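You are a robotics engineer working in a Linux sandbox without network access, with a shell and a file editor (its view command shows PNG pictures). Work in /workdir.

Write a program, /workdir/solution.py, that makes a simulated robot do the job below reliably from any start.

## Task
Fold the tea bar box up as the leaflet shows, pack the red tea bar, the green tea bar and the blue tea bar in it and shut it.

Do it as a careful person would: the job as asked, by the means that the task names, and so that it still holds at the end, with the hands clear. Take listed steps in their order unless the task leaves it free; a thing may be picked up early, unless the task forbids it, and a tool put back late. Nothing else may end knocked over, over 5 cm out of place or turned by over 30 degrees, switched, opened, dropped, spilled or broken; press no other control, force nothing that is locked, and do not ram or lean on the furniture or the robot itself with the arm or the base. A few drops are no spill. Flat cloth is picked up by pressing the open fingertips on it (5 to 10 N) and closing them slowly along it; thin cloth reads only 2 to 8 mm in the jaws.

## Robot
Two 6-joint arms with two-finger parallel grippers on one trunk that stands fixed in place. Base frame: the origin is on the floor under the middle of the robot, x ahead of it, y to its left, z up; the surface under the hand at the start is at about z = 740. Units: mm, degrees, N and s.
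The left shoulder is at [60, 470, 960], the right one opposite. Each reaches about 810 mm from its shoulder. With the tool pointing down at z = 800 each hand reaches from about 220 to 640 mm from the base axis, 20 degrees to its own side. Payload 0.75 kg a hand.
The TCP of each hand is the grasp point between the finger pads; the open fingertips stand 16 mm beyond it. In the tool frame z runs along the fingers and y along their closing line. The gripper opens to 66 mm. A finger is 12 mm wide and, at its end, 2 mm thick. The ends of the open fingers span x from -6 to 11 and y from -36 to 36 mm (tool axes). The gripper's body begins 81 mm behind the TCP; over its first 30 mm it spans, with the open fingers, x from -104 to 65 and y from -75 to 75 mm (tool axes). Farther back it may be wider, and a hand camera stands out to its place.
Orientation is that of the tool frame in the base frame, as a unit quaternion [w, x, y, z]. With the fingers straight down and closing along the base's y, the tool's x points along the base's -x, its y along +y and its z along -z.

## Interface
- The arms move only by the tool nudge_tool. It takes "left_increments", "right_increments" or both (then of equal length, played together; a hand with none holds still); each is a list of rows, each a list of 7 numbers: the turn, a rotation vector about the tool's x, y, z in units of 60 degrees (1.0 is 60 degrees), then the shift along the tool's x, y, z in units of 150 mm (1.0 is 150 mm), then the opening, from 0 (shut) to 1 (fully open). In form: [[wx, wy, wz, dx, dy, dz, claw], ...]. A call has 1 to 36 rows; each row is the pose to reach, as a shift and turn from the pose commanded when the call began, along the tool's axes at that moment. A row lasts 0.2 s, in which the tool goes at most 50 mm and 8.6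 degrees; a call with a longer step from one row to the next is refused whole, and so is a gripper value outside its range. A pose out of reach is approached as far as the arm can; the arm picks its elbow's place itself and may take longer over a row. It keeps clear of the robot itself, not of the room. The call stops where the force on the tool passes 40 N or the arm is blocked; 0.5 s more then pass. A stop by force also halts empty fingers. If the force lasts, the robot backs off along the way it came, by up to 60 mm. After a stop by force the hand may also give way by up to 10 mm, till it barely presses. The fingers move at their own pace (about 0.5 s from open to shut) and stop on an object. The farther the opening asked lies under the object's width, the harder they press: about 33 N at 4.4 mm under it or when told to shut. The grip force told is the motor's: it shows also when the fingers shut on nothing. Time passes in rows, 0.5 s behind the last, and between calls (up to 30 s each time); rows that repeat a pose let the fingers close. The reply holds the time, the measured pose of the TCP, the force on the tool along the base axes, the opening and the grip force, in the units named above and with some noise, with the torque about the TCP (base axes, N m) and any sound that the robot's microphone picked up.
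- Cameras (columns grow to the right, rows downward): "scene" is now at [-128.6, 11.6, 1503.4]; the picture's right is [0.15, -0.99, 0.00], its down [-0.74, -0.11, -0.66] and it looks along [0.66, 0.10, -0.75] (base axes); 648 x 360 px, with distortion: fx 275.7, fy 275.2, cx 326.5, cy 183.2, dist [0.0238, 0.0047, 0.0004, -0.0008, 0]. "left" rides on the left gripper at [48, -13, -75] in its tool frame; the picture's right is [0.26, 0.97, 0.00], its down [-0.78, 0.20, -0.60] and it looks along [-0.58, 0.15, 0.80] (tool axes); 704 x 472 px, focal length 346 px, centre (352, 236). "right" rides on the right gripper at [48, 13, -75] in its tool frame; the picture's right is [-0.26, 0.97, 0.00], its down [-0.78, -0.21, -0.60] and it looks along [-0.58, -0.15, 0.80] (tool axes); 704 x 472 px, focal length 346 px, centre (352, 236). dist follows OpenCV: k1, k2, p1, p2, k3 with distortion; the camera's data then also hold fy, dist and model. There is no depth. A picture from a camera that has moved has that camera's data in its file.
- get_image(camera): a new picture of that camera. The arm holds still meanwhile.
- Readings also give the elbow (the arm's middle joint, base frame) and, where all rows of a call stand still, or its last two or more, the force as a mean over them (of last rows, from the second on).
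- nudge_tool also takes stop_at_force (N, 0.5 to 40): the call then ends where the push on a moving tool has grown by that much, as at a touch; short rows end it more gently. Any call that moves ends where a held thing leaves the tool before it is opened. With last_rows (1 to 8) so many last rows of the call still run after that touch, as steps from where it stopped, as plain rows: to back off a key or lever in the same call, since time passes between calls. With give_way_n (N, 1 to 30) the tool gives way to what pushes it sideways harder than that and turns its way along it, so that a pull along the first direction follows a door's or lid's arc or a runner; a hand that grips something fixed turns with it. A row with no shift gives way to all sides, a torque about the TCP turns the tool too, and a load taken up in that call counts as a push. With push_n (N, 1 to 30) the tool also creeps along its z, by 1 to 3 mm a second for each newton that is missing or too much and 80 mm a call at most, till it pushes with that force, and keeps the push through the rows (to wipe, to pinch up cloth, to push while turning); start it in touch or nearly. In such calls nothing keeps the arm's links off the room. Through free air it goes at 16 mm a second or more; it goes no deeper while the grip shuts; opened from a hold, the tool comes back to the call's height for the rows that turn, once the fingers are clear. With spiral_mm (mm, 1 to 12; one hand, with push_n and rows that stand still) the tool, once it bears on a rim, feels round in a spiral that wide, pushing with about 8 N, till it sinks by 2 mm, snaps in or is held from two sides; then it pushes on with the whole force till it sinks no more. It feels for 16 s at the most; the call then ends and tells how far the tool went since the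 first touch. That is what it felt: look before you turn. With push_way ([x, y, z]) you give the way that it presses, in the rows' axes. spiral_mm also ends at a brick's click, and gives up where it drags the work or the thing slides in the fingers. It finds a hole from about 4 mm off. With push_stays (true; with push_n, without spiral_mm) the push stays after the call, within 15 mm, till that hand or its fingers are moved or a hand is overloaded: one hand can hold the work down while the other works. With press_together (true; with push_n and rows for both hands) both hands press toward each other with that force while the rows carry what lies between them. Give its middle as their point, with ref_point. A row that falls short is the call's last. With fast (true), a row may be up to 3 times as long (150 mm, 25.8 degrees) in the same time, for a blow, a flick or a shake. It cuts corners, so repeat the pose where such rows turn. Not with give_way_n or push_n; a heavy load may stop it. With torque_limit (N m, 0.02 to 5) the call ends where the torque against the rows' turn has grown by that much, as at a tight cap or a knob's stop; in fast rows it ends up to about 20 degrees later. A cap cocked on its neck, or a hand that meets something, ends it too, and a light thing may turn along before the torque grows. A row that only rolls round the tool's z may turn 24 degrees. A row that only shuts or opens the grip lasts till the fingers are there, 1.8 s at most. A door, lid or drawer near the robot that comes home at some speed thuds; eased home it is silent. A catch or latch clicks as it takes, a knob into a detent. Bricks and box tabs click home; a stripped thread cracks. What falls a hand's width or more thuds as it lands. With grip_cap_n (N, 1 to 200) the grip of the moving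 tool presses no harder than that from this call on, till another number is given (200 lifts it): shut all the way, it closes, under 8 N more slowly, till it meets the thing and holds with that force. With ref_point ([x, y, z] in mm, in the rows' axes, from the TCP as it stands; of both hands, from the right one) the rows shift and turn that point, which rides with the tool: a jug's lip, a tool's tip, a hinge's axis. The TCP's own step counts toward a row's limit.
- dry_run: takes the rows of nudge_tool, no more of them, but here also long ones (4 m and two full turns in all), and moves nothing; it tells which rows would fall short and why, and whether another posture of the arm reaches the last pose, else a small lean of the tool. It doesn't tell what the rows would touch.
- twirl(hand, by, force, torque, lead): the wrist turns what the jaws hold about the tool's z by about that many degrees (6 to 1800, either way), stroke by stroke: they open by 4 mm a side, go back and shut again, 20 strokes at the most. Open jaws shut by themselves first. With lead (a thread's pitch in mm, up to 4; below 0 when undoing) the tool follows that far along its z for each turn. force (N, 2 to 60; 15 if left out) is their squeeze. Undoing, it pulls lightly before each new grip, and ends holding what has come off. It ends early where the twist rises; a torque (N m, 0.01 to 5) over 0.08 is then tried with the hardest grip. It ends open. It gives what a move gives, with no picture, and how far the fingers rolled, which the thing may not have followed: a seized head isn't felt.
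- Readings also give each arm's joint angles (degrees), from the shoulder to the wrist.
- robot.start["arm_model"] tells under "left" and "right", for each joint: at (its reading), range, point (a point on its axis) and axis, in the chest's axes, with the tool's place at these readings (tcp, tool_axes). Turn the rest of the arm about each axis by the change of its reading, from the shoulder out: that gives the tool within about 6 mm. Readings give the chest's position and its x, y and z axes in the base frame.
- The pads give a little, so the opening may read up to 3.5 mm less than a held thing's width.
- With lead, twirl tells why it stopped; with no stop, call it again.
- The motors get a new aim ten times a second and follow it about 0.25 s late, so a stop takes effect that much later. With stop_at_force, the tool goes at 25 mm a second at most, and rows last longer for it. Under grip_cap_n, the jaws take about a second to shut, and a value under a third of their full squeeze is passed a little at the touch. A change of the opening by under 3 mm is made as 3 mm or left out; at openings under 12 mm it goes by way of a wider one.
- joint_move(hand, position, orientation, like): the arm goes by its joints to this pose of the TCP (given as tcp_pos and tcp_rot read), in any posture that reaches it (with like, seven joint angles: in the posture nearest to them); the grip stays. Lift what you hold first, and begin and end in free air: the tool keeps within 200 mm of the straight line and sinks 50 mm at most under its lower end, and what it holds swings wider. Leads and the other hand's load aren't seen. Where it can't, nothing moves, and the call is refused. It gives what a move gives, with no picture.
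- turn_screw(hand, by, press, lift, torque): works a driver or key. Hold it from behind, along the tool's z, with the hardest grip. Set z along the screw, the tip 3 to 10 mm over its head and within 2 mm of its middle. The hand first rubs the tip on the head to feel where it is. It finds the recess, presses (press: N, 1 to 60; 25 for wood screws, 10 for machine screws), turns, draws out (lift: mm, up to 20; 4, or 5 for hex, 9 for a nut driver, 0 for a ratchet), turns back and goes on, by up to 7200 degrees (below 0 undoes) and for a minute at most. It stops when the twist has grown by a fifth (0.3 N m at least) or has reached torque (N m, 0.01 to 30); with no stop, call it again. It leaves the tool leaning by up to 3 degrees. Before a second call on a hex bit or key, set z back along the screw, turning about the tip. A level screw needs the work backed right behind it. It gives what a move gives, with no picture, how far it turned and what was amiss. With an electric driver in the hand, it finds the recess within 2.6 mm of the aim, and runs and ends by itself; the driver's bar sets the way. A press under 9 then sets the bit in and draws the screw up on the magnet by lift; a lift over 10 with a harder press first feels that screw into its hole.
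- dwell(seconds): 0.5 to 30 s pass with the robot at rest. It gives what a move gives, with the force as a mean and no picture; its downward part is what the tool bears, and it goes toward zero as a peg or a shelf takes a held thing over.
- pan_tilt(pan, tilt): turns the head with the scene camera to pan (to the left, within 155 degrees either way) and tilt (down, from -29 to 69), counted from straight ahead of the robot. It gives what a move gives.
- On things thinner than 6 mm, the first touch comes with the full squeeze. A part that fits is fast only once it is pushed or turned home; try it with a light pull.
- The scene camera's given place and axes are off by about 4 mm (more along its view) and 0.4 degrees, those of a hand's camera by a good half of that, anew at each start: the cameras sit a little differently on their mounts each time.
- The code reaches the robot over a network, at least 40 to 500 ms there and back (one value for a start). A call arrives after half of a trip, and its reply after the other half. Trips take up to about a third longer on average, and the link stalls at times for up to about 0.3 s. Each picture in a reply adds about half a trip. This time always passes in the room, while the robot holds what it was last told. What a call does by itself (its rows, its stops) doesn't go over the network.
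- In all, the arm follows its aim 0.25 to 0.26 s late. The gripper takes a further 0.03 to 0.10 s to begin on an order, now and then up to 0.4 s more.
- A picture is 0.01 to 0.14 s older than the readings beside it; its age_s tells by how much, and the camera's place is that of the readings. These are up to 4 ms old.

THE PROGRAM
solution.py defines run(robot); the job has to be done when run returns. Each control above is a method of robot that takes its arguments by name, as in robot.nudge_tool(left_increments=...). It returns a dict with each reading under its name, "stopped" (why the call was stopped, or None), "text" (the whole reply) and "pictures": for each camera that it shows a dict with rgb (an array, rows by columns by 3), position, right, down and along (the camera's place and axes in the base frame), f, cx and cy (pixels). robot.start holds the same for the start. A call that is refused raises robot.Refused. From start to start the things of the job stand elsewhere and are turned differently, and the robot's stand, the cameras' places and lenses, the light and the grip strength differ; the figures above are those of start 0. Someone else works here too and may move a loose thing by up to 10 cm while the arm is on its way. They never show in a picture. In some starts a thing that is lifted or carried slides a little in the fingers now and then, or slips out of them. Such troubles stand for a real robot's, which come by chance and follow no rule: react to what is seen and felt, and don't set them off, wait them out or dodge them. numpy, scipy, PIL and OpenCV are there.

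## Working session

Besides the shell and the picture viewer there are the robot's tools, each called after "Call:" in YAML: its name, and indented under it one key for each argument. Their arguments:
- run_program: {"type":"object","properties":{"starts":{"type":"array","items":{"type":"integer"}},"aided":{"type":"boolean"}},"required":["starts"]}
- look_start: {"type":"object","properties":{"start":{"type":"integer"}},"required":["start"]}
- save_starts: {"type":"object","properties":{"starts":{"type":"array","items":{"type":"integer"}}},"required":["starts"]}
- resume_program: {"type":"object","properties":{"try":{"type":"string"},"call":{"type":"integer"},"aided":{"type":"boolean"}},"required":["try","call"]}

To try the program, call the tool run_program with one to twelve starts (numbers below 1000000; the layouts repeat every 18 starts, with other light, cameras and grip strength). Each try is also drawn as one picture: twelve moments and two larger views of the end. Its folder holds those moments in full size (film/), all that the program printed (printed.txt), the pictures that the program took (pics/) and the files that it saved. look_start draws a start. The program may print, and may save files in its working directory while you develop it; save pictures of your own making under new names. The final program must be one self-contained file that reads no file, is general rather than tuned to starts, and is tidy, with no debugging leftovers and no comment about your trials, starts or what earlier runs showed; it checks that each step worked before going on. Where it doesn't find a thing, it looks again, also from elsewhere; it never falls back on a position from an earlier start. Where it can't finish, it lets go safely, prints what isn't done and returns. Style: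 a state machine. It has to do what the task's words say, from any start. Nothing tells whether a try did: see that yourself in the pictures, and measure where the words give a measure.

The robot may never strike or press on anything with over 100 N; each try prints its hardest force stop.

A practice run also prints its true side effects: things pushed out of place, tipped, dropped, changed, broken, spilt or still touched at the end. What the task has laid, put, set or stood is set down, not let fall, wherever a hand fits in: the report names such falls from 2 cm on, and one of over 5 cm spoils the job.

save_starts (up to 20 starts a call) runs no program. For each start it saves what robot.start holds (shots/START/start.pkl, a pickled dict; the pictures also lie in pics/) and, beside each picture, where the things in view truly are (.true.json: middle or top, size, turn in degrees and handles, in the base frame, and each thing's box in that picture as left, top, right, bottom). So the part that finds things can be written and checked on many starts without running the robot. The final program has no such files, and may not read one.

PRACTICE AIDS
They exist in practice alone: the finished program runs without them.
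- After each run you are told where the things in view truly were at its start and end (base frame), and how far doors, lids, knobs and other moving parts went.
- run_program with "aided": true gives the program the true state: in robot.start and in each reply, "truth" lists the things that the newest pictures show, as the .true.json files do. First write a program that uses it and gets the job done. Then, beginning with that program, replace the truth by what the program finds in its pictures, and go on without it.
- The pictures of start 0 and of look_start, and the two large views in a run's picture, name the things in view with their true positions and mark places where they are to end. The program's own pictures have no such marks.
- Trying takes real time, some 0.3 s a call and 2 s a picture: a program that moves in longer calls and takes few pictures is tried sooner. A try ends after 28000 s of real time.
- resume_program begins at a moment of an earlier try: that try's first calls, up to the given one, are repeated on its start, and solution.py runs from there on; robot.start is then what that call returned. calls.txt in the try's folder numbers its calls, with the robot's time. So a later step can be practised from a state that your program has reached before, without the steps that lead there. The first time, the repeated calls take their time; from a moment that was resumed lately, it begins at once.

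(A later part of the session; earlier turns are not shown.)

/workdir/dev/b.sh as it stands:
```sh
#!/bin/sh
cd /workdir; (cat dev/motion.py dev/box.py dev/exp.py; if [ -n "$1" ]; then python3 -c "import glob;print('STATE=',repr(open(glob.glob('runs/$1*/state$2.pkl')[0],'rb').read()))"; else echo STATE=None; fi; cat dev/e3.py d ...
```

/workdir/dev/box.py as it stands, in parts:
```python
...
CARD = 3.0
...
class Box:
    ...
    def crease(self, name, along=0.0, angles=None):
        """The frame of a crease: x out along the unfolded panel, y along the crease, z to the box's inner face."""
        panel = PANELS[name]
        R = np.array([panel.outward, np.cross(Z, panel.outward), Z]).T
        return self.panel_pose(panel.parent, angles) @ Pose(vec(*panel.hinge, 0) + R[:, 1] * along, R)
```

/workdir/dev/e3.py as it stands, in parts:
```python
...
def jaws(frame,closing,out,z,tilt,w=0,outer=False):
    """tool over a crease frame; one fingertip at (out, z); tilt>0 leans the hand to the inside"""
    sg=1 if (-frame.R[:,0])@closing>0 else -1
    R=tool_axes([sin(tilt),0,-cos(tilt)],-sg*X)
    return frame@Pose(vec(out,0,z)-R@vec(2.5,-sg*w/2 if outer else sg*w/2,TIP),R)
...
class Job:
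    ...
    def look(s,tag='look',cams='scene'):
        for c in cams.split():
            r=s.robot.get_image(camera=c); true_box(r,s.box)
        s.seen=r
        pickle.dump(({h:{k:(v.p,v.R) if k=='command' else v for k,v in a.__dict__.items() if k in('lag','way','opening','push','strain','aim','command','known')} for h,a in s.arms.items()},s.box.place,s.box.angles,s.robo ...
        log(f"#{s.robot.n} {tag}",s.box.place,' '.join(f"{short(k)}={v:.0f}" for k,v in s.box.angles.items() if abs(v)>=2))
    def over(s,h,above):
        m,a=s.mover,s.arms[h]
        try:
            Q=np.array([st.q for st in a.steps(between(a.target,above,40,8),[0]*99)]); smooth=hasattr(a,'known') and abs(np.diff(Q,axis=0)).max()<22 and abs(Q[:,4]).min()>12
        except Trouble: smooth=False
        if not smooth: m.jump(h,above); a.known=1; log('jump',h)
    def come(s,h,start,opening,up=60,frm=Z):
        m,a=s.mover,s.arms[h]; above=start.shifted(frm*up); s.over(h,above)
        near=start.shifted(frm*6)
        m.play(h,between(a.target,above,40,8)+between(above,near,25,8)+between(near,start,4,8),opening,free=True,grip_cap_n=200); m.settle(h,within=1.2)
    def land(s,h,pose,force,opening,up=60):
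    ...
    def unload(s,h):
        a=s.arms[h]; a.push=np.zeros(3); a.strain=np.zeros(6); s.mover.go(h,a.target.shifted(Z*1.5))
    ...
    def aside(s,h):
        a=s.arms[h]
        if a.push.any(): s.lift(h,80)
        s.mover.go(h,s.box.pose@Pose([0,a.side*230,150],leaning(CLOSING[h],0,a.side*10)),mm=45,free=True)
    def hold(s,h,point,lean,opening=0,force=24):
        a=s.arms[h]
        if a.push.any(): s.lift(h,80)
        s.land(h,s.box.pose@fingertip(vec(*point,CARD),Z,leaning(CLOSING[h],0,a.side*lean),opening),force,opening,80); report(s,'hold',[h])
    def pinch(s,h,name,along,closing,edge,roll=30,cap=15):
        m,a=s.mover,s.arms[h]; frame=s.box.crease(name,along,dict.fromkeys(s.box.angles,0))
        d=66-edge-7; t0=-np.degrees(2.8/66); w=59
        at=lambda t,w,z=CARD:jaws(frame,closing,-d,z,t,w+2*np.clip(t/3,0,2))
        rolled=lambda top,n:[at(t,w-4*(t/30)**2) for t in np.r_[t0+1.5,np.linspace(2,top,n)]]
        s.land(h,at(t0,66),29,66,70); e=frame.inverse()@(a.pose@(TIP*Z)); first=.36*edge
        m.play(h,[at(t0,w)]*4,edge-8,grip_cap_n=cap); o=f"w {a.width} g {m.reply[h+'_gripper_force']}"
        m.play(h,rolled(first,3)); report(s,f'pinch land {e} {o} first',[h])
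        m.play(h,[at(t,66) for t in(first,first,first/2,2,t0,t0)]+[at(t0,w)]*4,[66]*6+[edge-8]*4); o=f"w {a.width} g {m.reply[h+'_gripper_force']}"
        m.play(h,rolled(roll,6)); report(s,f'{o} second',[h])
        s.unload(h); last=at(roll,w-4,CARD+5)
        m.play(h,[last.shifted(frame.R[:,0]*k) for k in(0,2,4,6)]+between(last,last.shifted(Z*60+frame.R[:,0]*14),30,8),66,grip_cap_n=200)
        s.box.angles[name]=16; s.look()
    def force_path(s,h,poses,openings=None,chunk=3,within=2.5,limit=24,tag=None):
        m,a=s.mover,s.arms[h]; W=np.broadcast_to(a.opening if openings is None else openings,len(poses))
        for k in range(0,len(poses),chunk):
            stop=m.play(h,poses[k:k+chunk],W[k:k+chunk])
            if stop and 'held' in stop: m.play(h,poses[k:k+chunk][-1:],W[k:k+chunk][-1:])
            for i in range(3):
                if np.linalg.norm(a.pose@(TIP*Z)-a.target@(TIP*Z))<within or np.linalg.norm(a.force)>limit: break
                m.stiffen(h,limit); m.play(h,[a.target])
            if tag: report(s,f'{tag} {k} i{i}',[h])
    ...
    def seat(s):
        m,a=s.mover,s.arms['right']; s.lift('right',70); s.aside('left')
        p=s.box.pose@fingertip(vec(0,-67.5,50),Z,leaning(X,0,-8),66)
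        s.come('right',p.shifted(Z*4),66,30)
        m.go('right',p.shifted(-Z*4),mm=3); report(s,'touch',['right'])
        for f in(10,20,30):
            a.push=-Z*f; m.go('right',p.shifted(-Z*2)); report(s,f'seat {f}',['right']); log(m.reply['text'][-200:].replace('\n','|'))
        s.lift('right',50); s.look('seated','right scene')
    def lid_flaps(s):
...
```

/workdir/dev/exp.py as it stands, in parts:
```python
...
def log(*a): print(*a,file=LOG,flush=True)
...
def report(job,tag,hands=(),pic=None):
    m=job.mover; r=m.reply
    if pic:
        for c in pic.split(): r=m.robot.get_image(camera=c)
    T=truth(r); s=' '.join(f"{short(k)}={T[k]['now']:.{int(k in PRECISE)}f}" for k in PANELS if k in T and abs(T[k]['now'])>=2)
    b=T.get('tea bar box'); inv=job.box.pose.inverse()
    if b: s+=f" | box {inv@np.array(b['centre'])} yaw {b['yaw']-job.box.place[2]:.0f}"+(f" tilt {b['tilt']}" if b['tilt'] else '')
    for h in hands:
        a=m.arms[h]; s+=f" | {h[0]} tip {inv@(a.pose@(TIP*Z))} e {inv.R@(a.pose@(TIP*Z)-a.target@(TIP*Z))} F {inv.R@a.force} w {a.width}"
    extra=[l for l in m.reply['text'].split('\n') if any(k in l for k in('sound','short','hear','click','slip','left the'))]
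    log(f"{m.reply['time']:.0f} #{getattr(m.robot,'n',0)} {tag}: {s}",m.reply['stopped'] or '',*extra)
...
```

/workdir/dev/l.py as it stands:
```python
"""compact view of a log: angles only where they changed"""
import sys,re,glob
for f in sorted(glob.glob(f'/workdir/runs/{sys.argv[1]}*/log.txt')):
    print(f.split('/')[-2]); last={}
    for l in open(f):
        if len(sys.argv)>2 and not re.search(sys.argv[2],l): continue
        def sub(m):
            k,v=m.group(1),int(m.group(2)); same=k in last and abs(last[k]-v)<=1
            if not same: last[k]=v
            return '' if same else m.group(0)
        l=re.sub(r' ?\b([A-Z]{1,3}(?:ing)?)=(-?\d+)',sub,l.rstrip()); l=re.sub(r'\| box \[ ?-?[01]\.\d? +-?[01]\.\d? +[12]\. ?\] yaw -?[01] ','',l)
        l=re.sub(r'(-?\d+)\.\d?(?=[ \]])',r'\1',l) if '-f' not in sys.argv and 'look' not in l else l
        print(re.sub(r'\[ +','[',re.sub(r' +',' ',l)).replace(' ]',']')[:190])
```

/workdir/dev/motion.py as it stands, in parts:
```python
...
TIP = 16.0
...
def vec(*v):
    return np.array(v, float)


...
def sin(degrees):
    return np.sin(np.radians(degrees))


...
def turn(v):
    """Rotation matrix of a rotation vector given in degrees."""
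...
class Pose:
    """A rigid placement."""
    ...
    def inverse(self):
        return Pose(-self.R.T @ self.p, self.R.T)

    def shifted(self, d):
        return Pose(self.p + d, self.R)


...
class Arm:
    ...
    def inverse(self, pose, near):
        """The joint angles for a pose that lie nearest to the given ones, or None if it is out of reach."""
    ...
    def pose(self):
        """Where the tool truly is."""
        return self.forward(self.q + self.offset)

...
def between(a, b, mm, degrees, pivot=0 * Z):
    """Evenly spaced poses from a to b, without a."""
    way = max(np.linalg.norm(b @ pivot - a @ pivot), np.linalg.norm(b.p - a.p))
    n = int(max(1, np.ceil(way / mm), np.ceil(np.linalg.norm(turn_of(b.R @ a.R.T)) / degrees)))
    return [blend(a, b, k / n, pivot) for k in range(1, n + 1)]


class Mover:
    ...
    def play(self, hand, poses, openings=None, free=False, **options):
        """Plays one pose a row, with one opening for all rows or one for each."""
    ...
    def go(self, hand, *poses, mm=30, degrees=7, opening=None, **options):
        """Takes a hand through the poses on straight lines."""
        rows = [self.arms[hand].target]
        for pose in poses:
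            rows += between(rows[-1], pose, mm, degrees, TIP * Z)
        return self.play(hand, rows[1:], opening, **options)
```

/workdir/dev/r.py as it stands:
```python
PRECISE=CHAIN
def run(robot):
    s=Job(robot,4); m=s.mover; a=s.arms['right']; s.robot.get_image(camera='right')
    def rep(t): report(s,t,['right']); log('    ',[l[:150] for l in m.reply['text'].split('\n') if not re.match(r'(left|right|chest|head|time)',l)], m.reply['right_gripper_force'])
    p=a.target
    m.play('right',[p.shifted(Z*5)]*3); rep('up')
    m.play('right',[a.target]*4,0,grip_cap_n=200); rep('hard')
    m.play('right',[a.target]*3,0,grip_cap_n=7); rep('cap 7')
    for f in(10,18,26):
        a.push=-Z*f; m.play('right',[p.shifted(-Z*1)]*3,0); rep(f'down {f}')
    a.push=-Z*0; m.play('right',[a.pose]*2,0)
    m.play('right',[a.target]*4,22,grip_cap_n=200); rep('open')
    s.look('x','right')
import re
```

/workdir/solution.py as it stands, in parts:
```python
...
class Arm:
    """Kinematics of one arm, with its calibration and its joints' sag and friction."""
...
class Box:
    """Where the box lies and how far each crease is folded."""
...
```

```bash
cd /workdir; sed -E 's/ (NS|FS|NFE|FFE|NBE|FBE)=-?[0-9]+//g; s/ +/ /g' runs/038*/log.txt | cut -c1-200
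```

```text
346 #199 up: FW=89.7 WT=69.7 IW=108.4 | box [0.2 0.4 1. ] yaw 0 | r tip [-44.3 -67.9 8.5] e [-0.9 -0.7 -2.7] F [-1.2 0.4 -0.8] w 21.7 
 [] 0.0
348 #200 hard: FW=90.3 WT=70.4 IW=109.7 | box [ 0.2 -0.6 2. ] yaw 0 | r tip [-44.2 -67.1 9.3] e [-0.8 0. -1.9] F [-1.2 -0.4 0.6] w 8.4 
 [] 24.6
350 #201 cap 7: FW=90.0 WT=70.8 IW=109.3 | box [ 0.2 -0.6 2. ] yaw 0 | r tip [-44.3 -67.3 9.4] e [-0.8 -0.1 -1.8] F [-1.2 0.6 -0.4] w 8.9 
 [] 8.6
351 #202 down 10: FW=90.0 WT=79.8 IW=100.7 | box [ 0.2 -0.6 1. ] yaw 0 | r tip [-44.6 -67.5 2.4] e [-1.1 -0.4 -2.8] F [0. 1.1 9.5] w 9.5 heard: click, click
 ['heard: click, click'] 6.7
353 #203 down 18: FW=89.8 WT=79.8 IW=100.6 | box [ 0.2 -0.6 1. ] yaw 0 | r tip [-44.5 -67.5 2.4] e [-1. -0.4 -2.7] F [ 1.5 1.2 18.7] w 9.3 
 [] 6.5
354 #204 down 26: FW=89.8 WT=79.8 IW=100.6 | box [ 0.2 -0.6 1. ] yaw 0 | r tip [-44.3 -67.7 2.5] e [-0.9 -0.5 -2.7] F [ 2. 0.9 24.4] w 9.3 
 [] 6.4
358 #206 open: FW=89.5 WT=79.5 IW=99.5 | box [ 0.2 -0.6 1. ] yaw 0 | r tip [-44.1 -69.7 2.4] e [ 0.2 -2. -0.1] F [-2.4 -3.6 8.7] w 21.4 
 [] 0.0
#207 x [378.8 54. 2.2] FW=90 WT=80 IW=100
```

```bash
cd /workdir; python3 - <<'E'
s=open('dev/e3.py').read()
a=s.index("    def pinch("); b=s.index("    def force_path")
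s=s[:a]+'''    def feel(s,h,frame,closing,d):
        m,a=s.mover,s.arms[h]; at=lambda t:jaws(frame,closing,-d,max(CARD,-68*sin(t)),t,66)
        low=lambda:min((frame.inverse()@(a.pose@vec(2.5,k*35,TIP)))[2] for k in(-1,1))
        s.come(h,at(-6.5).shifted(Z*5),66,65); m.go(h,at(-6.5).shifted(-Z*3),mm=3); a.push=-Z*12; m.go(h,at(-6.5))
        if a.force[2]<8: a.push=a.push-Z*(14-a.force[2]); m.go(h,at(-6.5))
        zo,fo=low(),a.force[2]
        m.play(h,[at(-2.6),at(1.5)]); zi,fi=low()-CARD,a.force[2]
        err=np.degrees((zo-zi)/70); log(f'   feel zo {zo:.2f} ({fo:.0f}) zi {zi:.2f} ({fi:.0f}) err {err:.2f}')
        R=turn(-Y*err); return frame@Pose(vec(-d,0,zi)-R@vec(-d,0,0),R)
    def pinch(s,h,name,along,closing,edge,roll=30,cap=15,bias=-.4):
        m,a=s.mover,s.arms[h]; frame=s.box.crease(name,along,dict.fromkeys(s.box.angles,0))
        d=66-edge-7; t0=-np.degrees(3/68)+bias; w=59
        if CAM: s.over(h,jaws(frame,closing,-d,80,0,66)); m.go(h,jaws(frame,closing,-d,80,0,66),opening=66); s.robot.get_image(camera=h)
        frame=s.feel(h,frame,closing,d)
        at=lambda t,w,z=CARD:jaws(frame,closing,-d,z,t,w+2*np.clip(t/3,0,2))
        rolled=lambda top,n:[at(t,w-4*(t/30)**2) for t in np.r_[t0+1.5,np.linspace(2,top,n)]]
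        a.push=a.push-Z*np.clip(27-a.force[2],0,18); m.play(h,[at(t0,66)]*2); e=frame.inverse()@(a.pose@(TIP*Z)); first=.36*edge; f=a.force[2]
        m.play(h,[at(t0,w)]*4,edge-8,grip_cap_n=cap); o=f"f {f} {a.force[2]} w {a.width} g {m.reply[h+'_gripper_force']}"
        m.play(h,rolled(first,3)); report(s,f'pinch land {e} {o} first',[h])
        m.play(h,[at(t,66) for t in(first,first,first/2,2,t0,t0)]+[at(t0,w)]*4,[66]*6+[edge-8]*4); o=f"f {a.force[2]} w {a.width} g {m.reply[h+'_gripper_force']}"
        m.play(h,rolled(roll,6)); report(s,f'{o} second',[h])
        s.unload(h); last=at(roll,w-4,CARD+5)
        m.play(h,[last.shifted(frame.R[:,0]*k) for k in(0,2,4,6)]+between(last,last.shifted(Z*60+frame.R[:,0]*14),30,8),66,grip_cap_n=200)
        s.box.angles[name]=16; s.look('look',h)
'''+s[b:]
s=s.replace("CHAIN=(","CAM=True\nCHAIN=(",1)
s=s.replace("; log(m.reply['text'][-200:].replace('\\n','|'))","")
open('dev/e3.py','w').write(s)
open('dev/r.py','w').write('''def run(robot):
    s=Job(robot,4); m=s.mover
    s.seat(); s.hold('right',(0,45),30,60); s.look()
    for name,al,cl in(('near wing',-12,-X),('far wing',12,-X),('flap',0,Y)): s.pinch('left',name,al,cl,37,roll=24)
''')
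E
dev/b.sh 038_start4 207
```

```text
(no output)
```

Call:
resume_program:
  try: "038_start4"
  call: 207
  aided: true

```text
start 4: the program ran to its end; ended at 459 s after 68 calls; force stops 2, the hardest at 49 N; side effects: gs flat box is still touched; picture: runs/039_start4/film.png
truly, at the start (base frame, mm): tea bar box middle [404.0, 11.0, 741.0], turned -6.0 degrees; tea bar middle [405.0, -271.0, 749.0], turned 91.0 degrees; tea bar box inside top [405.0, 13.0, 743.0], turned -6.0 degrees; tea bar middle [597.0, -99.0, 749.0], turned -78.0 degrees; tea bar middle [518.0, -218.0, 749.0], turned -51.0 degrees; tea bar box left back ear middle [305.0, 115.0, 741.0], turned to 0.0 degrees (shut 90.0, open 0.0); tea bar box back wall middle [414.0, 105.0, 741.0], turned to -0.0 degrees (shut 90.0, open 0.0); tea bar box left side middle [296.0, 22.0, 741.0], turned to 0.0 degrees (shut 90.0, open 0.0); tea bar box left lid wing middle [325.0, 206.0, 741.0], turned to 0.0 degrees (shut 90.0, open 0.0); tea bar box lid middle [423.0, 193.0, 741.0], turned to -0.0 degrees (shut 90.0, open 0.0); tea bar box left front ear middle [286.0, -75.0, 741.0], turned to -0.0 degrees (shut 90.0, open 0.0); tea bar box front wall middle [395.0, -83.0, 741.0], turned to -0.0 degrees (shut 90.0, open 0.0); tea bar box right back ear middle [522.0, 93.0, 741.0], turned to 0.0 degrees (shut 90.0, open 0.0); tea bar box right side middle [513.0, 0.0, 741.0], turned to 0.0 degrees (shut 90.0, open 0.0); tea bar box right lid wing middle [522.0, 186.0, 741.0], turned to 0.0 degrees (shut 90.0, open 0.0); tea bar box lid flap middle [431.0, 277.0, 741.0], turned to 0.0 degrees (shut 90.0, open 0.0)
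truly, at the end (base frame, mm): tea bar box middle [379.0, 54.0, 741.0], turned 2.0 degrees; tea bar middle [405.0, -271.0, 749.0], turned 91.0 degrees; tea bar box inside top [379.0, 56.0, 743.0], turned 2.0 degrees; tea bar middle [597.0, -99.0, 749.0], turned -78.0 degrees; tea bar box back wall middle [375.0, 148.0, 741.0], turned to 0.0 degrees (shut 90.0, open 0.0); tea bar box right back ear middle [437.0, 123.0, 764.0], turned to 94.0 degrees (shut 90.0, open 0.0); tea bar box left back ear middle [315.0, 119.0, 764.0], turned to 92.0 degrees (shut 90.0, open 0.0); tea bar box left side middle [293.0, 51.0, 764.0], turned to 89.9 degrees (shut 90.0, open 0.0); tea bar box lid flap middle [368.0, 322.0, 743.0], turned to 4.8 degrees (shut 90.0, open 0.0); tea bar box right side middle [465.0, 58.0, 764.0], turned to 89.9 degrees (shut 90.0, open 0.0); tea bar box inner wall middle [382.0, -10.0, 765.0], turned to 95.9 degrees (shut 90.0, open 0.0); tea bar box wall top middle [382.0, -14.0, 787.0], turned to 83.1 degrees (shut 90.0, open 0.0); tea bar box lid middle [371.0, 237.0, 742.0], turned to -0.0 degrees (shut 90.0, open 0.0); tea bar box left lid wing middle [272.0, 236.0, 742.0], turned to 0.2 degrees (shut 90.0, open 0.0); tea bar box right lid wing middle [470.0, 244.0, 742.0], turned to 0.8 degrees (shut 90.0, open 0.0); leaflet middle [703.0, 202.0, 873.0], turned -71.0 degrees
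truly, parts that move: tea bar box left back ear turns from 90 (shut) to 0 (open) degrees: 0 at the start, 0 to 92 on the way, 92 at the end; tea bar box back wall turns from 90 (shut) to 0 (open) degrees: -0 at the start, -0 to 0.1 on the way, 0 at the end; tea bar box left side turns from 90 (shut) to 0 (open) degrees: 0 at the start, 0 to 89.9 on the way, 89.9 at the end; tea bar box left lid wing turns from 90 (shut) to 0 (open) degrees: 0 at the start, 0 to 0.2 on the way, 0.2 at the end; tea bar box lid turns from 90 (shut) to 0 (open) degrees: -0 at the start, -0 to -0 on the way, -0 at the end; tea bar box left front ear turns from 90 (shut) to 0 (open) degrees: -0 at the start, -0 to 89.8 on the way, 89.6 at the end; tea bar box front wall turns from 90 (shut) to 0 (open) degrees: -0 at the start, -0 to 90.3 on the way, 89.4 at the end; tea bar box right back ear turns from 90 (shut) to 0 (open) degrees: 0 at the start, 0 to 94.1 on the way, 94 at the end
6.2] [0.8, 2.1, 14.9] [460.7, 258.1, 760.2] [380.7, 81.1, 755.7] 
253 nudge_tool ['left_increments'] [-2.3, 0.4, 20.9] [1.6, 3.0, 13.7] [462.5, 258.1, 758.3] [380.8, 81.1, 755.7] 
254 nudge_tool ['left_increments'] [2.1, 0.1, 18.9] [1.2, 1.9, 14.7] [460.7, 258.2, 758.4] [380.8, 81.1, 755.7] 
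255 nudge_tool ['left_increments'] [-10.5, 2.2, 32.4] [1.6, 4.6, 13.1] [443.3, 258.0, 761.9] [381.0, 81.0, 755.6] 
256 nudge_tool ['left_increments'] [3.7, -0.9, 20.9] [0.5, 1.7, 16.0] [461.3, 258.0, 758.4] [380.8, 81.0, 755.7] 
257 nudge_tool ['left_increments'] [-7.2, 0.4, 27.1] [2.0, 4.0, 13.7] [441.2, 259.0, 763.5] [381.0, 81.0, 755.6] 
258 nudge_tool ['left_increments'] [-0.2, 0.7, -2.1] [1.1, 2.0, 15.4] [445.3, 259.1, 772.0] [380.7, 80.9, 755.8] 
259 nudge_tool ['left_increments'] [0.6, 0.4, -1.5] [0.2, 1.5, 16.1] [467.1, 258.8, 839.8] [380.6, 81.2, 755.6] 
261 nudge_tool ['left_increments'] [1.9, -1.2, -0.9] [0.4, 2.3, 15.3] [368.1, 317.4, 838.3] [380.6, 81.2, 755.6] 
263 nudge_tool ['left_increments'] [0.3, -0.8, 1.5] [1.1, 2.0, 15.4] [367.8, 318.6, 765.2] [380.6, 81.2, 755.6] 
264 nudge_tool ['left_increments'] [-1.8, 2.7, 13.6] [0.7, 3.5, 13.3] [367.7, 318.6, 760.4] [380.7, 81.2, 755.6] 
265 nudge_tool ['left_increments'] [-1.7, 0.9, 15.6] [0.7, 2.2, 15.0] [367.6, 318.8, 760.2] [380.7, 81.2, 755.5] 
266 nudge_tool ['left_increments'] [-4.1, 3.4, 11.5] [0.5, 3.3, 15.3] [368.6, 316.7, 760.2] [380.7, 81.2, 755.5] 
267 nudge_tool ['left_increments'] [0.6, 0.1, 30.3] [0.7, 1.5, 15.4] [368.5, 318.0, 757.9] [380.8, 81.2, 755.5] 
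268 nudge_tool ['left_increments'] [-1.1, 2.6, 24.6] [0.2, 2.1, 15.3] [368.6, 318.9, 757.9] [380.8, 81.2, 755.5] 
269 nudge_tool ['left_increments'] [-2.4, 3.1, 21.2] [0.6, 1.7, 15.1] [369.2, 312.6, 765.3] [380.8, 81.1, 755.5] 
270 nudge_tool ['left_increments'] [0.3, 0.6, -0.4] [-2.0, -1.9, 4.7] [368.5, 319.5, 767.6] [380.4, 81.5, 755.7] stopped in row 3 (left hand): the force on the tool passed its limit at 47 N (the readings are from after the stop); the commanded pose is now the measured one
271 nudge_tool ['right_increments'] [0.1, 0.6, 0.6] [1.3, 3.6, 13.2] [368.7, 319.7, 767.6] [380.7, 81.4, 755.7] 
272 nudge_tool ['left_increments'] [1.1, 0.9, 13.7] [1.1, 2.0, 15.7] [369.0, 306.8, 765.1] [380.6, 81.2, 755.5] 
273 nudge_tool ['left_increments'] [-0.3, 0.0, -0.7] [0.1, 1.9, 15.3] [372.3, 301.9, 775.3] [380.6, 81.2, 755.6] 
274 nudge_tool ['left_increments'] [1.9, -2.3, -0.6] [0.6, 2.5, 14.4] [367.3, 319.0, 835.9] [380.6, 81.2, 755.6]
```

```bash
cd /workdir; python3 dev/l.py 039
```

```text
039_start4
371 #214 touch: FW=90 WT=80 IW=100 NS=90 NFE=90 NBE=92 FS=90 FBE=94 | r tip [-1 -68 48] e [-1 1 1] F [-0 -1 5] w 65.8
372 #215 seat 10: | r tip [-0 -68 48] e [-0 1 -0] F [-2 -3 11] w 65.8
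373 #216 seat 20: WT=82 IW=97 | r tip [-0 -68 47] e [-0 1 -0] F [0 -0 20] w 65.6
374 #217 seat 30: | r tip [-0 -68 47] e [-0 1 -0] F [1 1 28] w 65.6
#220 seated [379 54 2] FFE=90
384 #225 hold: | r tip [0 42 3] e [0 -0 -1] F [0 2 20] w 59.9
#226 look [379.2 54.4 2.3]
 feel zo 0.53 (19) zi 0.36 (14) err 0.13
400 #237 pinch land [10 -1 1] f 30 23 w 53 g 13 first: | l tip [-82 197 7] e [7 -0 -3] F [3 -1 14] w 36.5
404 #240 f 0 w 60 g 0 second: | l tip [-84 198 10] e [2 0 -5] F [-0 -0 4] w 30.3
#243 look [379. 54.4 2.4]
 feel zo 0.18 (14) zi 0.26 (16) err -0.06
425 #255 pinch land [10 1 1] f 20 18 w 58 g 13 first: | l tip [77 195 6] e [-13 -1 -4] F [-10 2 32] w 30.7
431 #257 f 20 w 57 g 13 second: | l tip [76 195 9] e [-10 -1 -6] F [-7 0 27] w 29.1
#260 look [379. 54.2 2.4]
 feel zo 0.02 (16) zi 0.21 (12) err -0.15
450 #269 pinch land [10 -2 1] f 30 24 w 53 g 8 first: F=22 | l tip [3 258 9] e [0 0 -1] F [-2 3 21] w 48.8
455 #272 f 0 w 60 g 0 second: F=5 | l tip [2 254 9] e [-0 -0 -6] F [1 0 13] w 28.4
#275 look [379. 54.4 2.3]
```

```bash
cd /workdir; python3 - <<'E'
s=open('dev/e3.py').read()
a=s.index("    def pinch("); b=s.index("    def force_path")
s=s[:a]+'''    def pinch(s,h,name,along,closing,edge,roll=30,cap=15,bias=.8):
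        m,a=s.mover,s.arms[h]; frame=s.box.crease(name,along,dict.fromkeys(s.box.angles,0))
        d=66-edge-7; t0=-np.degrees(3/68)+bias; w=59
        if CAM: s.over(h,jaws(frame,closing,-d,80,0,66)); m.go(h,jaws(frame,closing,-d,80,0,66),opening=66); s.robot.get_image(camera=h)
        at=lambda t,w,z=CARD:jaws(frame,closing,-d,z,t,w+2*np.clip(t/3,0,2))
        pads=lambda:np.round([(frame.inverse()@(a.pose@vec(2.5,k*a.width/2,TIP)))[[0,2]] for k in(-1,1)],1).tolist()
        s.land(h,at(t0,66),25,66,70); o=f"f {a.force[2]} {pads()}"
        m.play(h,[at(t0,w)]*4,edge-8,grip_cap_n=cap); o+=f" f {a.force[2]} {pads()} g {m.reply[h+'_gripper_force']}"
        P=[at(t,w-4*(t/30)**2) for t in np.r_[t0+1.2,np.linspace(2,roll,6)]]
        m.play(h,P[:4]); log('  ',o); report(s,f'pinch first',[h])
        m.play(h,P[4:]); report(s,f'second',[h])
        s.unload(h); last=at(roll,w-4,CARD+5)
        m.play(h,[last.shifted(frame.R[:,0]*k) for k in(0,2,4,6)]+between(last,last.shifted(Z*60+frame.R[:,0]*14),30,8),66,grip_cap_n=200)
        s.box.angles[name]=16; s.look('look',h)
'''+s[b:]
open('dev/e3.py','w').write(s)
open('dev/r.py','w').write('''def run(robot):
    s=Job(robot,4); m=s.mover
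    for name,al,cl in(('near wing',-12,-X),('far wing',12,-X),('flap',0,Y)): s.pinch('left',name,al,cl,37,roll=26)
''')
E
dev/b.sh 039_start4 226
```

```text
(no output)
```

Call:
resume_program:
  try: "039_start4"
  call: 226
  aided: true

```text
start 4: the program ran to its end; ended at 442 s after 38 calls; force stops 0; side effects: gs flat box is still touched; picture: runs/040_start4/film.png
truly, at the start (base frame, mm): tea bar box middle [404.0, 11.0, 741.0], turned -6.0 degrees; tea bar middle [405.0, -271.0, 749.0], turned 91.0 degrees; tea bar box inside top [405.0, 13.0, 743.0], turned -6.0 degrees; tea bar middle [597.0, -99.0, 749.0], turned -78.0 degrees; tea bar middle [518.0, -218.0, 749.0], turned -51.0 degrees; tea bar box left back ear middle [305.0, 115.0, 741.0], turned to 0.0 degrees (shut 90.0, open 0.0); tea bar box back wall middle [414.0, 105.0, 741.0], turned to -0.0 degrees (shut 90.0, open 0.0); tea bar box left side middle [296.0, 22.0, 741.0], turned to 0.0 degrees (shut 90.0, open 0.0); tea bar box left lid wing middle [325.0, 206.0, 741.0], turned to 0.0 degrees (shut 90.0, open 0.0); tea bar box lid middle [423.0, 193.0, 741.0], turned to -0.0 degrees (shut 90.0, open 0.0); tea bar box left front ear middle [286.0, -75.0, 741.0], turned to -0.0 degrees (shut 90.0, open 0.0); tea bar box front wall middle [395.0, -83.0, 741.0], turned to -0.0 degrees (shut 90.0, open 0.0); tea bar box right back ear middle [522.0, 93.0, 741.0], turned to 0.0 degrees (shut 90.0, open 0.0); tea bar box right side middle [513.0, 0.0, 741.0], turned to 0.0 degrees (shut 90.0, open 0.0); tea bar box right lid wing middle [522.0, 186.0, 741.0], turned to 0.0 degrees (shut 90.0, open 0.0); tea bar box lid flap middle [431.0, 277.0, 741.0],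 turned to 0.0 degrees (shut 90.0, open 0.0)
truly, at the end (base frame, mm): tea bar box middle [379.0, 54.0, 741.0], turned 2.0 degrees; tea bar middle [405.0, -271.0, 749.0], turned 91.0 degrees; tea bar box inside top [379.0, 56.0, 743.0], turned 2.0 degrees; tea bar middle [597.0, -99.0, 749.0], turned -78.0 degrees; tea bar box back wall middle [375.0, 148.0, 741.0], turned to 0.1 degrees (shut 90.0, open 0.0); tea bar box right back ear middle [438.0, 123.0, 764.0], turned to 94.0 degrees (shut 90.0, open 0.0); tea bar box left back ear middle [315.0, 119.0, 764.0], turned to 92.0 degrees (shut 90.0, open 0.0); tea bar box right side middle [466.0, 57.0, 764.0], turned to 89.9 degrees (shut 90.0, open 0.0); tea bar box left side middle [293.0, 51.0, 764.0], turned to 89.9 degrees (shut 90.0, open 0.0); tea bar box lid flap middle [369.0, 322.0, 742.0], turned to 0.0 degrees (shut 90.0, open 0.0); tea bar box inner wall middle [382.0, -11.0, 765.0], turned to 95.9 degrees (shut 90.0, open 0.0); tea bar box front wall middle [382.0, -18.0, 764.0], turned to 89.4 degrees (shut 90.0, open 0.0); tea bar box wall top middle [382.0, -14.0, 787.0], turned to 83.1 degrees (shut 90.0, open 0.0); tea bar box lid middle [372.0, 237.0, 742.0], turned to -0.0 degrees (shut 90.0, open 0.0); tea bar box left lid wing middle [273.0, 236.0, 742.0], turned to 0.1 degrees (shut 90.0, open 0.0); tea bar box right lid wing middle [471.0, 244.0, 742.0], turned to 0.1 degrees (shut 90.0, open 0.0)
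truly, parts that move: tea bar box left back ear turns from 90 (shut) to 0 (open) degrees: 0 at the start, 0 to 92 on the way, 92 at the end; tea bar box back wall turns from 90 (shut) to 0 (open) degrees: -0 at the start, -0 to 0.1 on the way, 0.1 at the end; tea bar box left side turns from 90 (shut) to 0 (open) degrees: 0 at the start, 0 to 89.9 on the way, 89.9 at the end; tea bar box left lid wing turns from 90 (shut) to 0 (open) degrees: 0 at the start, 0 to 0.1 on the way, 0.1 at the end; tea bar box lid turns from 90 (shut) to 0 (open) degrees: -0 at the start, -0 to -0 on the way, -0 at the end; tea bar box left front ear turns from 90 (shut) to 0 (open) degrees: -0 at the start, -0 to 89.6 on the way, 89.6 at the end; tea bar box front wall turns from 90 (shut) to 0 (open) degrees: -0 at the start, -0 to 89.5 on the way, 89.4 at the end; tea bar box right back ear turns from 90 (shut) to 0 (open) degrees: 0 at the start, 0 to 94.1 on the way, 94 at the end
tool ['left_increments'] [0.6, -0.1, -2.9] [0.0, 0.1, 23.3] [291.2, 251.4, 772.0] [381.0, 81.1, 755.5] 
239 nudge_tool ['left_increments'] [2.5, -1.0, -1.2] [-0.6, 0.6, 22.5] [277.6, 250.0, 836.0] [381.0, 81.0, 755.5] 
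241 nudge_tool ['left_increments'] [-2.2, 1.7, 0.6] [0.0, 0.7, 21.5] [459.1, 260.9, 836.4] [381.0, 81.0, 755.5] 
243 nudge_tool ['left_increments'] [0.4, -0.4, 1.1] [-0.2, 1.2, 22.1] [461.3, 260.1, 763.9] [381.0, 81.0, 755.5] 
244 nudge_tool ['left_increments'] [-2.3, 1.1, 0.7] [0.8, 1.2, 22.7] [461.9, 259.1, 762.9] [381.0, 81.0, 755.5] 
245 nudge_tool ['left_increments'] [-3.4, 2.8, 6.3] [0.4, 2.1, 20.8] [461.6, 259.0, 758.8] [381.1, 81.0, 755.5] 
246 nudge_tool ['left_increments'] [1.0, 2.0, 23.1] [0.8, 2.8, 20.0] [461.7, 259.1, 758.8] [381.2, 81.0, 755.4] 
247 nudge_tool ['left_increments'] [2.4, -0.3, 21.5] [0.1, 1.5, 22.1] [459.8, 259.3, 758.7] [381.2, 81.1, 755.4] 
248 nudge_tool ['left_increments'] [-15.7, 5.1, 35.1] [2.2, 5.1, 19.4] [442.2, 258.4, 761.6] [381.6, 80.9, 755.2] 
249 nudge_tool ['left_increments'] [-14.0, 2.6, 28.9] [2.1, 1.3, 21.3] [437.8, 259.9, 764.1] [381.6, 81.0, 755.2] 
250 nudge_tool ['left_increments'] [0.4, -0.5, -1.4] [-1.3, 0.0, 23.6] [445.5, 260.2, 768.8] [381.2, 80.9, 755.5] 
251 nudge_tool ['left_increments'] [0.7, 0.1, -1.8] [0.2, 0.2, 22.5] [463.4, 260.0, 834.6] [381.2, 80.8, 755.5] 
253 nudge_tool ['left_increments'] [1.9, -0.7, -2.3] [0.9, 0.9, 22.6] [370.3, 316.6, 835.9] [381.2, 80.8, 755.5] 
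255 nudge_tool ['left_increments'] [0.7, -0.7, 1.1] [-0.5, 1.0, 23.0] [369.1, 316.9, 762.9] [381.1, 80.8, 755.5] 
256 nudge_tool ['left_increments'] [1.8, -0.9, -0.6] [0.5, 1.1, 22.4] [369.8, 318.2, 762.5] [381.1, 80.8, 755.5] 
257 nudge_tool ['left_increments'] [-3.2, 1.6, 11.7] [1.8, 3.6, 20.5] [368.0, 318.4, 758.4] [381.2, 80.8, 755.5] 
258 nudge_tool ['left_increments'] [-3.5, 2.4, 25.1] [1.7, 4.2, 19.9] [368.1, 318.5, 758.3] [381.3, 80.9, 755.4] 
259 nudge_tool ['left_increments'] [-2.4, 1.0, 21.7] [0.6, 2.1, 21.7] [368.4, 314.0, 758.4] [381.3, 80.9, 755.4] 
260 nudge_tool ['left_increments'] [0.0, -3.7, 8.6] [1.2, -1.4, 23.5] [368.5, 303.3, 762.6] [381.2, 81.0, 755.4] 
261 nudge_tool ['left_increments'] [1.7, -2.9, 8.3] [-0.4, 0.3, 24.7] [367.2, 300.1, 765.8] [381.2, 80.9, 755.4] 
262 nudge_tool ['left_increments'] [-1.0, 0.4, -2.0] [-0.6, -1.0, 23.0] [369.1, 302.4, 772.1] [381.2, 80.9, 755.4] 
263 nudge_tool ['left_increments'] [1.8, -1.4, -2.0] [-0.2, 0.4, 22.0] [369.1, 318.2, 835.1] [381.1, 80.8, 755.5]
```

```bash
cd /workdir; python3 dev/l.py 040 . -f
```

```text
040_start4
 f 24.9 [[-21.4, 3.3], [43.9, 1.3]] f 18.4 [[-21.2, 3.4], [33.8, 1.8]] g 14.6
398 #236 pinch first: FW=89 WT=83 IW=96 NS=90 NFE=90 NBE=92 FS=90 FBE=94 | l tip [-83.5 198.5 6.5] e [7. 1. -2.7] F [2.8 -1.7 8.9] w 29.6
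400 #237 second: | l tip [-83.3 198.9 10.3] e [3.7 1.4 -5.8] F [2.4 -1.3 8.1] w 29.1
#240 look [379.2 54.4 2.3] FFE=90
 f 23.1 [[42.8, 1.1], [-23.1, 3.4]] f 21.5 [[38.9, 1.2], [-22.9, 3.2]] g 15.0
417 #248 pinch first: | l tip [75.2 196.7 5.9] e [-15.4 -0.8 -3.4] F [-15.5 5.7 35.1] w 31.2
419 #249 second: | l tip [73.2 196.7 9.7] e [-13.8 -0.8 -6.5] F [-13.9 3.2 28.9] w 29.6
#252 look [379.2 54.2 2.2]
 f 25.1 [[-21.3, 3.0], [44.3, 1.0]] f 21.7 [[-21.3, 3.0], [35.2, 1.2]] g 14.5
436 #260 pinch first: | l tip [0.9 248.1 6.3] e [-1.6 -9.6 -3.] F [-0.1 -3.7 8.6] w 29.9
438 #261 second: | l tip [-0.7 248.4 10.3] e [-3.2 -5.7 -5.8] F [1.6 -3. 8.3] w 29.3
#264 look [379.2 54.2 2.2]
```

```bash
cd /workdir; python3 - <<'E'
s=open('dev/e3.py').read()
a=s.index("    def pinch("); b=s.index("    def force_path")
s=s[:a]+'''    def pinch(s,h,name,along,closing,edge,roll=30,cap=15,bias=-.5,lean=0):
        m,a=s.mover,s.arms[h]; frame=s.box.crease(name,along,dict.fromkeys(s.box.angles,0))
        d=66-edge-7; t0=-np.degrees(3/68)+bias; w=59
        if CAM: s.over(h,jaws(frame,closing,-d,80,0,66)); m.go(h,jaws(frame,closing,-d,80,0,66),opening=66); s.robot.get_image(camera=h)
        at=lambda t,w,z=CARD:jaws(frame,closing,-d+66-w,z,t,w+2*np.clip(t/3,0,2))
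        pads=lambda:np.round([(frame.inverse()@(a.pose@vec(2.5,k*a.width/2,TIP)))[[0,2]] for k in(-1,1)],1).tolist()
        s.land(h,at(t0,66),28,66,70); o=f"f {a.force[2]} {pads()}"
        m.play(h,[at(t0,w)]*4,edge-8,grip_cap_n=cap); o+=f" f {a.force[2]} {pads()} g {m.reply[h+'_gripper_force']}"; log('  ',o); report(s,'squeezed',[h])
        P=[at(t,w) for t in np.r_[t0+1.2,np.linspace(2,roll,6)]]
        m.play(h,P[:3]); report(s,f'pinch first',[h])
        m.play(h,P[3:]); report(s,f'second',[h])
        s.unload(h); last=at(roll,w,CARD+5)
        m.play(h,[last.shifted(frame.R[:,0]*k) for k in(0,2,4,6)]+between(last,last.shifted(Z*60+frame.R[:,0]*14),30,8),66,grip_cap_n=200)
        s.box.angles[name]=16; s.look('look',h+' scene')
'''+s[b:]
open('dev/e3.py','w').write(s)
open('dev/r.py','w').write('''PRECISE=('near wing','far wing','flap')
def run(robot):
    s=Job(robot,4); m=s.mover; s.aside('right')
    for name,al,cl in(('near wing',-12,-X),('far wing',12,-X),('flap',0,Y)): s.pinch('left',name,al,cl,37,roll=26)
''')
E
sed -i "s/abs(T\[k\]\['now'\])>=2)/abs(T[k]['now'])>=(.2 if k in PRECISE else 2))/" dev/exp.py
dev/b.sh 039_start4 226
```

```text
(no output)
```

Call:
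resume_program:
  try: "039_start4"
  call: 226
  aided: true

```text
start 4: the program crashed; ended at 419 s after 23 calls; force stops 0; side effects: gs flat box lid is still touched; gs flat box right dust is still touched; picture: runs/041_start4/film.png
truly, at the start (base frame, mm): tea bar box middle [404.0, 11.0, 741.0], turned -6.0 degrees; tea bar middle [405.0, -271.0, 749.0], turned 91.0 degrees; tea bar box inside top [405.0, 13.0, 743.0], turned -6.0 degrees; tea bar middle [597.0, -99.0, 749.0], turned -78.0 degrees; tea bar middle [518.0, -218.0, 749.0], turned -51.0 degrees; tea bar box left back ear middle [305.0, 115.0, 741.0], turned to 0.0 degrees (shut 90.0, open 0.0); tea bar box back wall middle [414.0, 105.0, 741.0], turned to -0.0 degrees (shut 90.0, open 0.0); tea bar box left side middle [296.0, 22.0, 741.0], turned to 0.0 degrees (shut 90.0, open 0.0); tea bar box left lid wing middle [325.0, 206.0, 741.0], turned to 0.0 degrees (shut 90.0, open 0.0); tea bar box lid middle [423.0, 193.0, 741.0], turned to -0.0 degrees (shut 90.0, open 0.0); tea bar box left front ear middle [286.0, -75.0, 741.0], turned to -0.0 degrees (shut 90.0, open 0.0); tea bar box front wall middle [395.0, -83.0, 741.0], turned to -0.0 degrees (shut 90.0, open 0.0); tea bar box right back ear middle [522.0, 93.0, 741.0], turned to 0.0 degrees (shut 90.0, open 0.0); tea bar box right side middle [513.0, 0.0, 741.0], turned to 0.0 degrees (shut 90.0, open 0.0); tea bar box right lid wing middle [522.0, 186.0, 741.0], turned to 0.0 degrees (shut 90.0, open 0.0); tea bar box lid flap middle [431.0, 277.0, 741.0], turned to 0.0 degrees (shut 90.0, open 0.0)
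truly, at the end (base frame, mm): tea bar box middle [374.0, 56.0, 742.0], turned 3.0 degrees; tea bar middle [405.0, -271.0, 749.0], turned 91.0 degrees; tea bar box inside top [374.0, 58.0, 743.0], turned 3.0 degrees; tea bar middle [597.0, -99.0, 749.0], turned -78.0 degrees; tea bar middle [518.0, -218.0, 749.0], turned -51.0 degrees; tea bar box right lid wing middle [462.0, 247.0, 746.0], turned to 14.0 degrees (shut 90.0, open 0.0); tea bar box lid middle [364.0, 239.0, 741.0], turned to 0.0 degrees (shut 90.0, open 0.0); tea bar box lid flap middle [360.0, 324.0, 741.0], turned to 0.1 degrees (shut 90.0, open 0.0); tea bar box back wall middle [369.0, 150.0, 741.0], turned to -0.1 degrees (shut 90.0, open 0.0); tea bar box left lid wing middle [265.0, 237.0, 742.0], turned to 0.0 degrees (shut 90.0, open 0.0); tea bar box left back ear middle [309.0, 120.0, 764.0], turned to 92.0 degrees (shut 90.0, open 0.0); tea bar box right side middle [460.0, 61.0, 764.0], turned to 89.9 degrees (shut 90.0, open 0.0); tea bar box wall top middle [378.0, -12.0, 787.0], turned to 83.1 degrees (shut 90.0, open 0.0); tea bar box inner wall middle [377.0, -8.0, 765.0], turned to 95.9 degrees (shut 90.0, open 0.0); leaflet middle [703.0, 202.0, 873.0], turned -71.0 degrees; tea bar box left side middle [288.0, 52.0, 764.0], turned to 89.9 degrees (shut 90.0, open 0.0)
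truly, parts that move: tea bar box left back ear turns from 90 (shut) to 0 (open) degrees: 0 at the start, 0 to 92 on the way, 92 at the end; tea bar box back wall turns from 90 (shut) to 0 (open) degrees: -0 at the start, -0.1 to -0 on the way, -0.1 at the end; tea bar box left side turns from 90 (shut) to 0 (open) degrees: 0 at the start, 0 to 89.9 on the way, 89.9 at the end; tea bar box left lid wing turns from 90 (shut) to 0 (open) degrees: 0 at the start, 0 to 12.3 on the way, 0 at the end; tea bar box lid turns from 90 (shut) to 0 (open) degrees: -0 at the start, -0 to -0 on the way, 0 at the end; tea bar box left front ear turns from 90 (shut) to 0 (open) degrees: -0 at the start, -0 to -0 on the way, -0 at the end; tea bar box front wall turns from 90 (shut) to 0 (open) degrees: -0 at the start, -0 to 89.4 on the way, 89.4 at the end; tea bar box right back ear turns from 90 (shut) to 0 (open) degrees: 0 at the start, 0 to 94 on the way, 94 at the end
, 758.7] [385.8, -185.4, 890.7] 
234 nudge_tool ['left_increments'] [0.7, 1.9, 27.9] [1.7, 1.1, -0.1] [277.1, 251.8, 758.6] [385.8, -185.5, 890.8] 
235 nudge_tool ['left_increments'] [-1.3, 2.6, 25.4] [2.1, 1.0, -0.2] [271.9, 251.2, 757.9] [385.7, -185.5, 890.9] 
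236 nudge_tool ['left_increments'] [-0.3, 2.0, 19.3] [1.2, 1.1, -0.9] [274.0, 250.3, 762.7] [385.7, -185.5, 890.7] 
237 nudge_tool ['left_increments'] [1.2, -1.0, 7.3] [1.5, 1.6, -0.4] [282.1, 251.9, 766.9] [385.7, -185.6, 890.8] 
238 nudge_tool ['left_increments'] [0.5, 0.2, -1.3] [1.3, 0.9, -0.7] [281.7, 251.4, 772.4] [385.6, -185.6, 890.9] 
239 nudge_tool ['left_increments'] [2.2, -1.2, -1.6] [1.5, 0.8, 0.2] [268.5, 249.6, 835.8] [385.6, -185.7, 891.0] 
242 nudge_tool ['left_increments'] [-1.9, 0.6, 0.2] [0.8, 1.0, -0.7] [449.8, 263.5, 836.9] [385.5, -185.7, 891.2] 
244 nudge_tool ['left_increments'] [0.4, -0.8, 0.6] [1.1, 1.1, -0.1] [452.2, 261.8, 763.7] [385.4, -185.7, 891.5] 
245 nudge_tool ['left_increments'] [-2.2, 1.6, 8.1] [0.7, 0.5, -0.2] [452.5, 262.2, 758.5] [385.4, -185.7, 891.6] 
246 nudge_tool ['left_increments'] [-2.9, 0.1, 23.8] [0.5, 0.7, 0.2] [452.7, 262.4, 758.3] [385.4, -185.7, 891.7] 
247 nudge_tool ['left_increments'] [-3.4, 0.5, 26.7] [0.8, 0.2, 0.0] [452.7, 262.4, 758.3] [385.4, -185.7, 891.7] 
248 nudge_tool ['left_increments'] [-0.8, 1.8, 25.6] [0.5, 0.1, -0.9] [454.4, 262.2, 758.4] [385.4, -185.8, 891.9] 
249 nudge_tool ['left_increments'] [-0.5, 2.2, 33.0] [0.1, 0.7, -0.3] [451.9, 262.9, 762.4] [385.3, -185.8, 892.0] 
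Traceback (most recent call last):
  File "solution.py", line 690, in run
    for name,al,cl in(('near wing',-12,-X),('far wing',12,-X),('flap',0,Y)): s.pinch('left',name,al,cl,37,roll=26)
                                                                             ~~~~~~~^^^^^^^^^^^^^^^^^^^^^^^^^^^^^^
  File "solution.py", line 566, in pinch
    m.play(h,P[3:]); report(s,f'second',[h])
    ~~~~~~^^^^^^^^^
  File "solution.py", line 292, in play
    stop = self.send({hand: arm.steps(poses, openings)}, **options)
                            ~~~~~~~~~^^^^^^^^^^^^^^^^^
  File "solution.py", line 191, in steps
    raise Trouble(f"the {self.hand} hand can't reach {np.round(pose.p)}")
<run_path>.Trouble: the left hand can't reach [449. 258. 771.]
```

```bash
cd /workdir; sed -E 's/ (NS|FS|NFE|FFE|NBE|FBE|FW|WT|IW)=-?[0-9]+//g; s/ +/ /g' runs/041*/log.txt | cut -c1-200
```

```text
 f 27.9 [[-22.4, 4.3], [43.0, 0.7]] f 25.4 [[-8.8, 3.1], [40.0, 0.5]] g 14.9
399 #235 squeezed: | box [-4.2 -0.2 2. ] yaw 1 | l tip [-97.6 196.7 1.8] e [-1.2 -0.8 0.4] F [-1.2 2.7 25.4] w 48.9 
400 #236 pinch first: NWing=12.3 | box [-4.2 -0.2 2. ] yaw 1 | l tip [-97.5 196.6 6.2] e [ 0.8 -0.9 -0.6] F [-0.2 2. 19.3] w 48.3 
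402 #237 second: | box [-8.1 1.9 2. ] yaw 1 | l tip [-94.4 199.3 10.6] e [ 0.9 1.8 -6.2] F [ 1.2 -1. 7.3] w 30.3 
#241 look [372. 56.1 3.3]
 f 26.7 [[44.0, 0.2], [-21.3, 3.4]] f 25.6 [[41.7, 0.4], [-15.6, 3.3]] g 13.7
417 #248 squeezed: FWing=0.2 | box [ 2. -0.2 2. ] yaw -0 | l tip [ 95. 197.2 1.8] e [-1.4 -0.3 0.4] F [-0.7 1.8 25.6] w 57.4 
419 #249 pinch first: FWing=14.0 | box [ 2. -0.2 2. ] yaw -0 | l tip [ 94.9 197.4 6.4] e [-3.4 -0.1 -0.3] F [-0.4 2.2 33. ] w 56.7 
```

```bash
cd /workdir; cat > /tmp/j.py <<'E'
import pickle,os
os.chdir('/tmp')
exec(open('/workdir/solution.py').read())
st=pickle.load(open('/workdir/shots/0/start.pkl','rb')); a=Arm(st,'left')
for place in((378,52,0),(372,56,3.3)):
  b=Box(*place)
  for name,al,cl,edge in(('far wing',12,-X,37),('far wing',12,X,37),('near wing',-12,-X,37),('flap',0,Y,37),('far side',50,X,45),('near side',-30,-X,45)):
    f=b.crease(name,al); out=[]
    for t in(-3,13,28):
        q=a.inverse(jaws(f,cl,-(59-edge)+7,3,t,59),vec(45,40,60,0,70,0)); out.append(None if q is None else q.round().astype(int).tolist())
    print(place,name,cl,out)
E
N=0 python3 /tmp/j.py
```

```text
(378, 52, 0) far wing [-1. -0. -0.] [[27, 42, 87, 2, 54, 116], [31, 34, 102, -12, 34, 131], [35, 30, 113, 128, -20, -8]]
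(378, 52, 0) far wing [1. 0. 0.] [[28, 42, 86, 2, 55, -63], [32, 34, 101, -12, 34, -49], [36, 31, 113, -51, 21, -8]]
(378, 52, 0) near wing [-1. -0. -0.] [[46, 20, 131, -5, 27, 141], [39, 25, 121, 12, 45, 120], [34, 32, 110, 17, 63, 113]]
(378, 52, 0) flap [0. 1. 0.] [[24, 25, 120, 5, 33, 20], [32, 28, 114, -15, 46, 44], [39, 34, 105, -25, 61, 55]]
(378, 52, 0) far side [1. 0. 0.] [[40, 61, 49, 2, 73, -50], [44, 50, 70, -12, 52, -39], [49, 45, 83, -35, 38, -16]]
(378, 52, 0) near side [-1. -0. -0.] [[63, 35, 100, -4, 43, 156], [56, 39, 91, 13, 57, 139], [51, 46, 81, 22, 73, 131]]
(372, 56, 3.3) far wing [-1. -0. -0.] [[27, 39, 93, 2, 51, 119], [32, 32, 106, -14, 32, 136], [37, 28, 117, 124, -21, 1]]
(372, 56, 3.3) far wing [1. 0. 0.] [[28, 39, 92, 2, 51, -60], [32, 32, 106, -14, 32, -43], [37, 29, 116, -56, 22, 1]]
(372, 56, 3.3) near wing [-1. -0. -0.] [[49, 19, 133, -5, 26, 147], [41, 23, 124, 13, 43, 124], [35, 30, 114, 20, 60, 115]]
(372, 56, 3.3) flap [0. 1. 0.] [[25, 23, 125, 5, 30, 24], [33, 26, 118, -15, 45, 48], [40, 32, 109, -23, 61, 59]]
(372, 56, 3.3) far side [1. 0. 0.] [[40, 57, 56, 2, 69, -48], [45, 48, 74, -13, 50, -35], [49, 43, 86, -36, 39, -11]]
(372, 56, 3.3) near side [-1. -0. -0.] [[64, 35, 100, -4, 44, 160], [57, 39, 93, 14, 56, 142], [51, 45, 83, 24, 71, 133]]
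```

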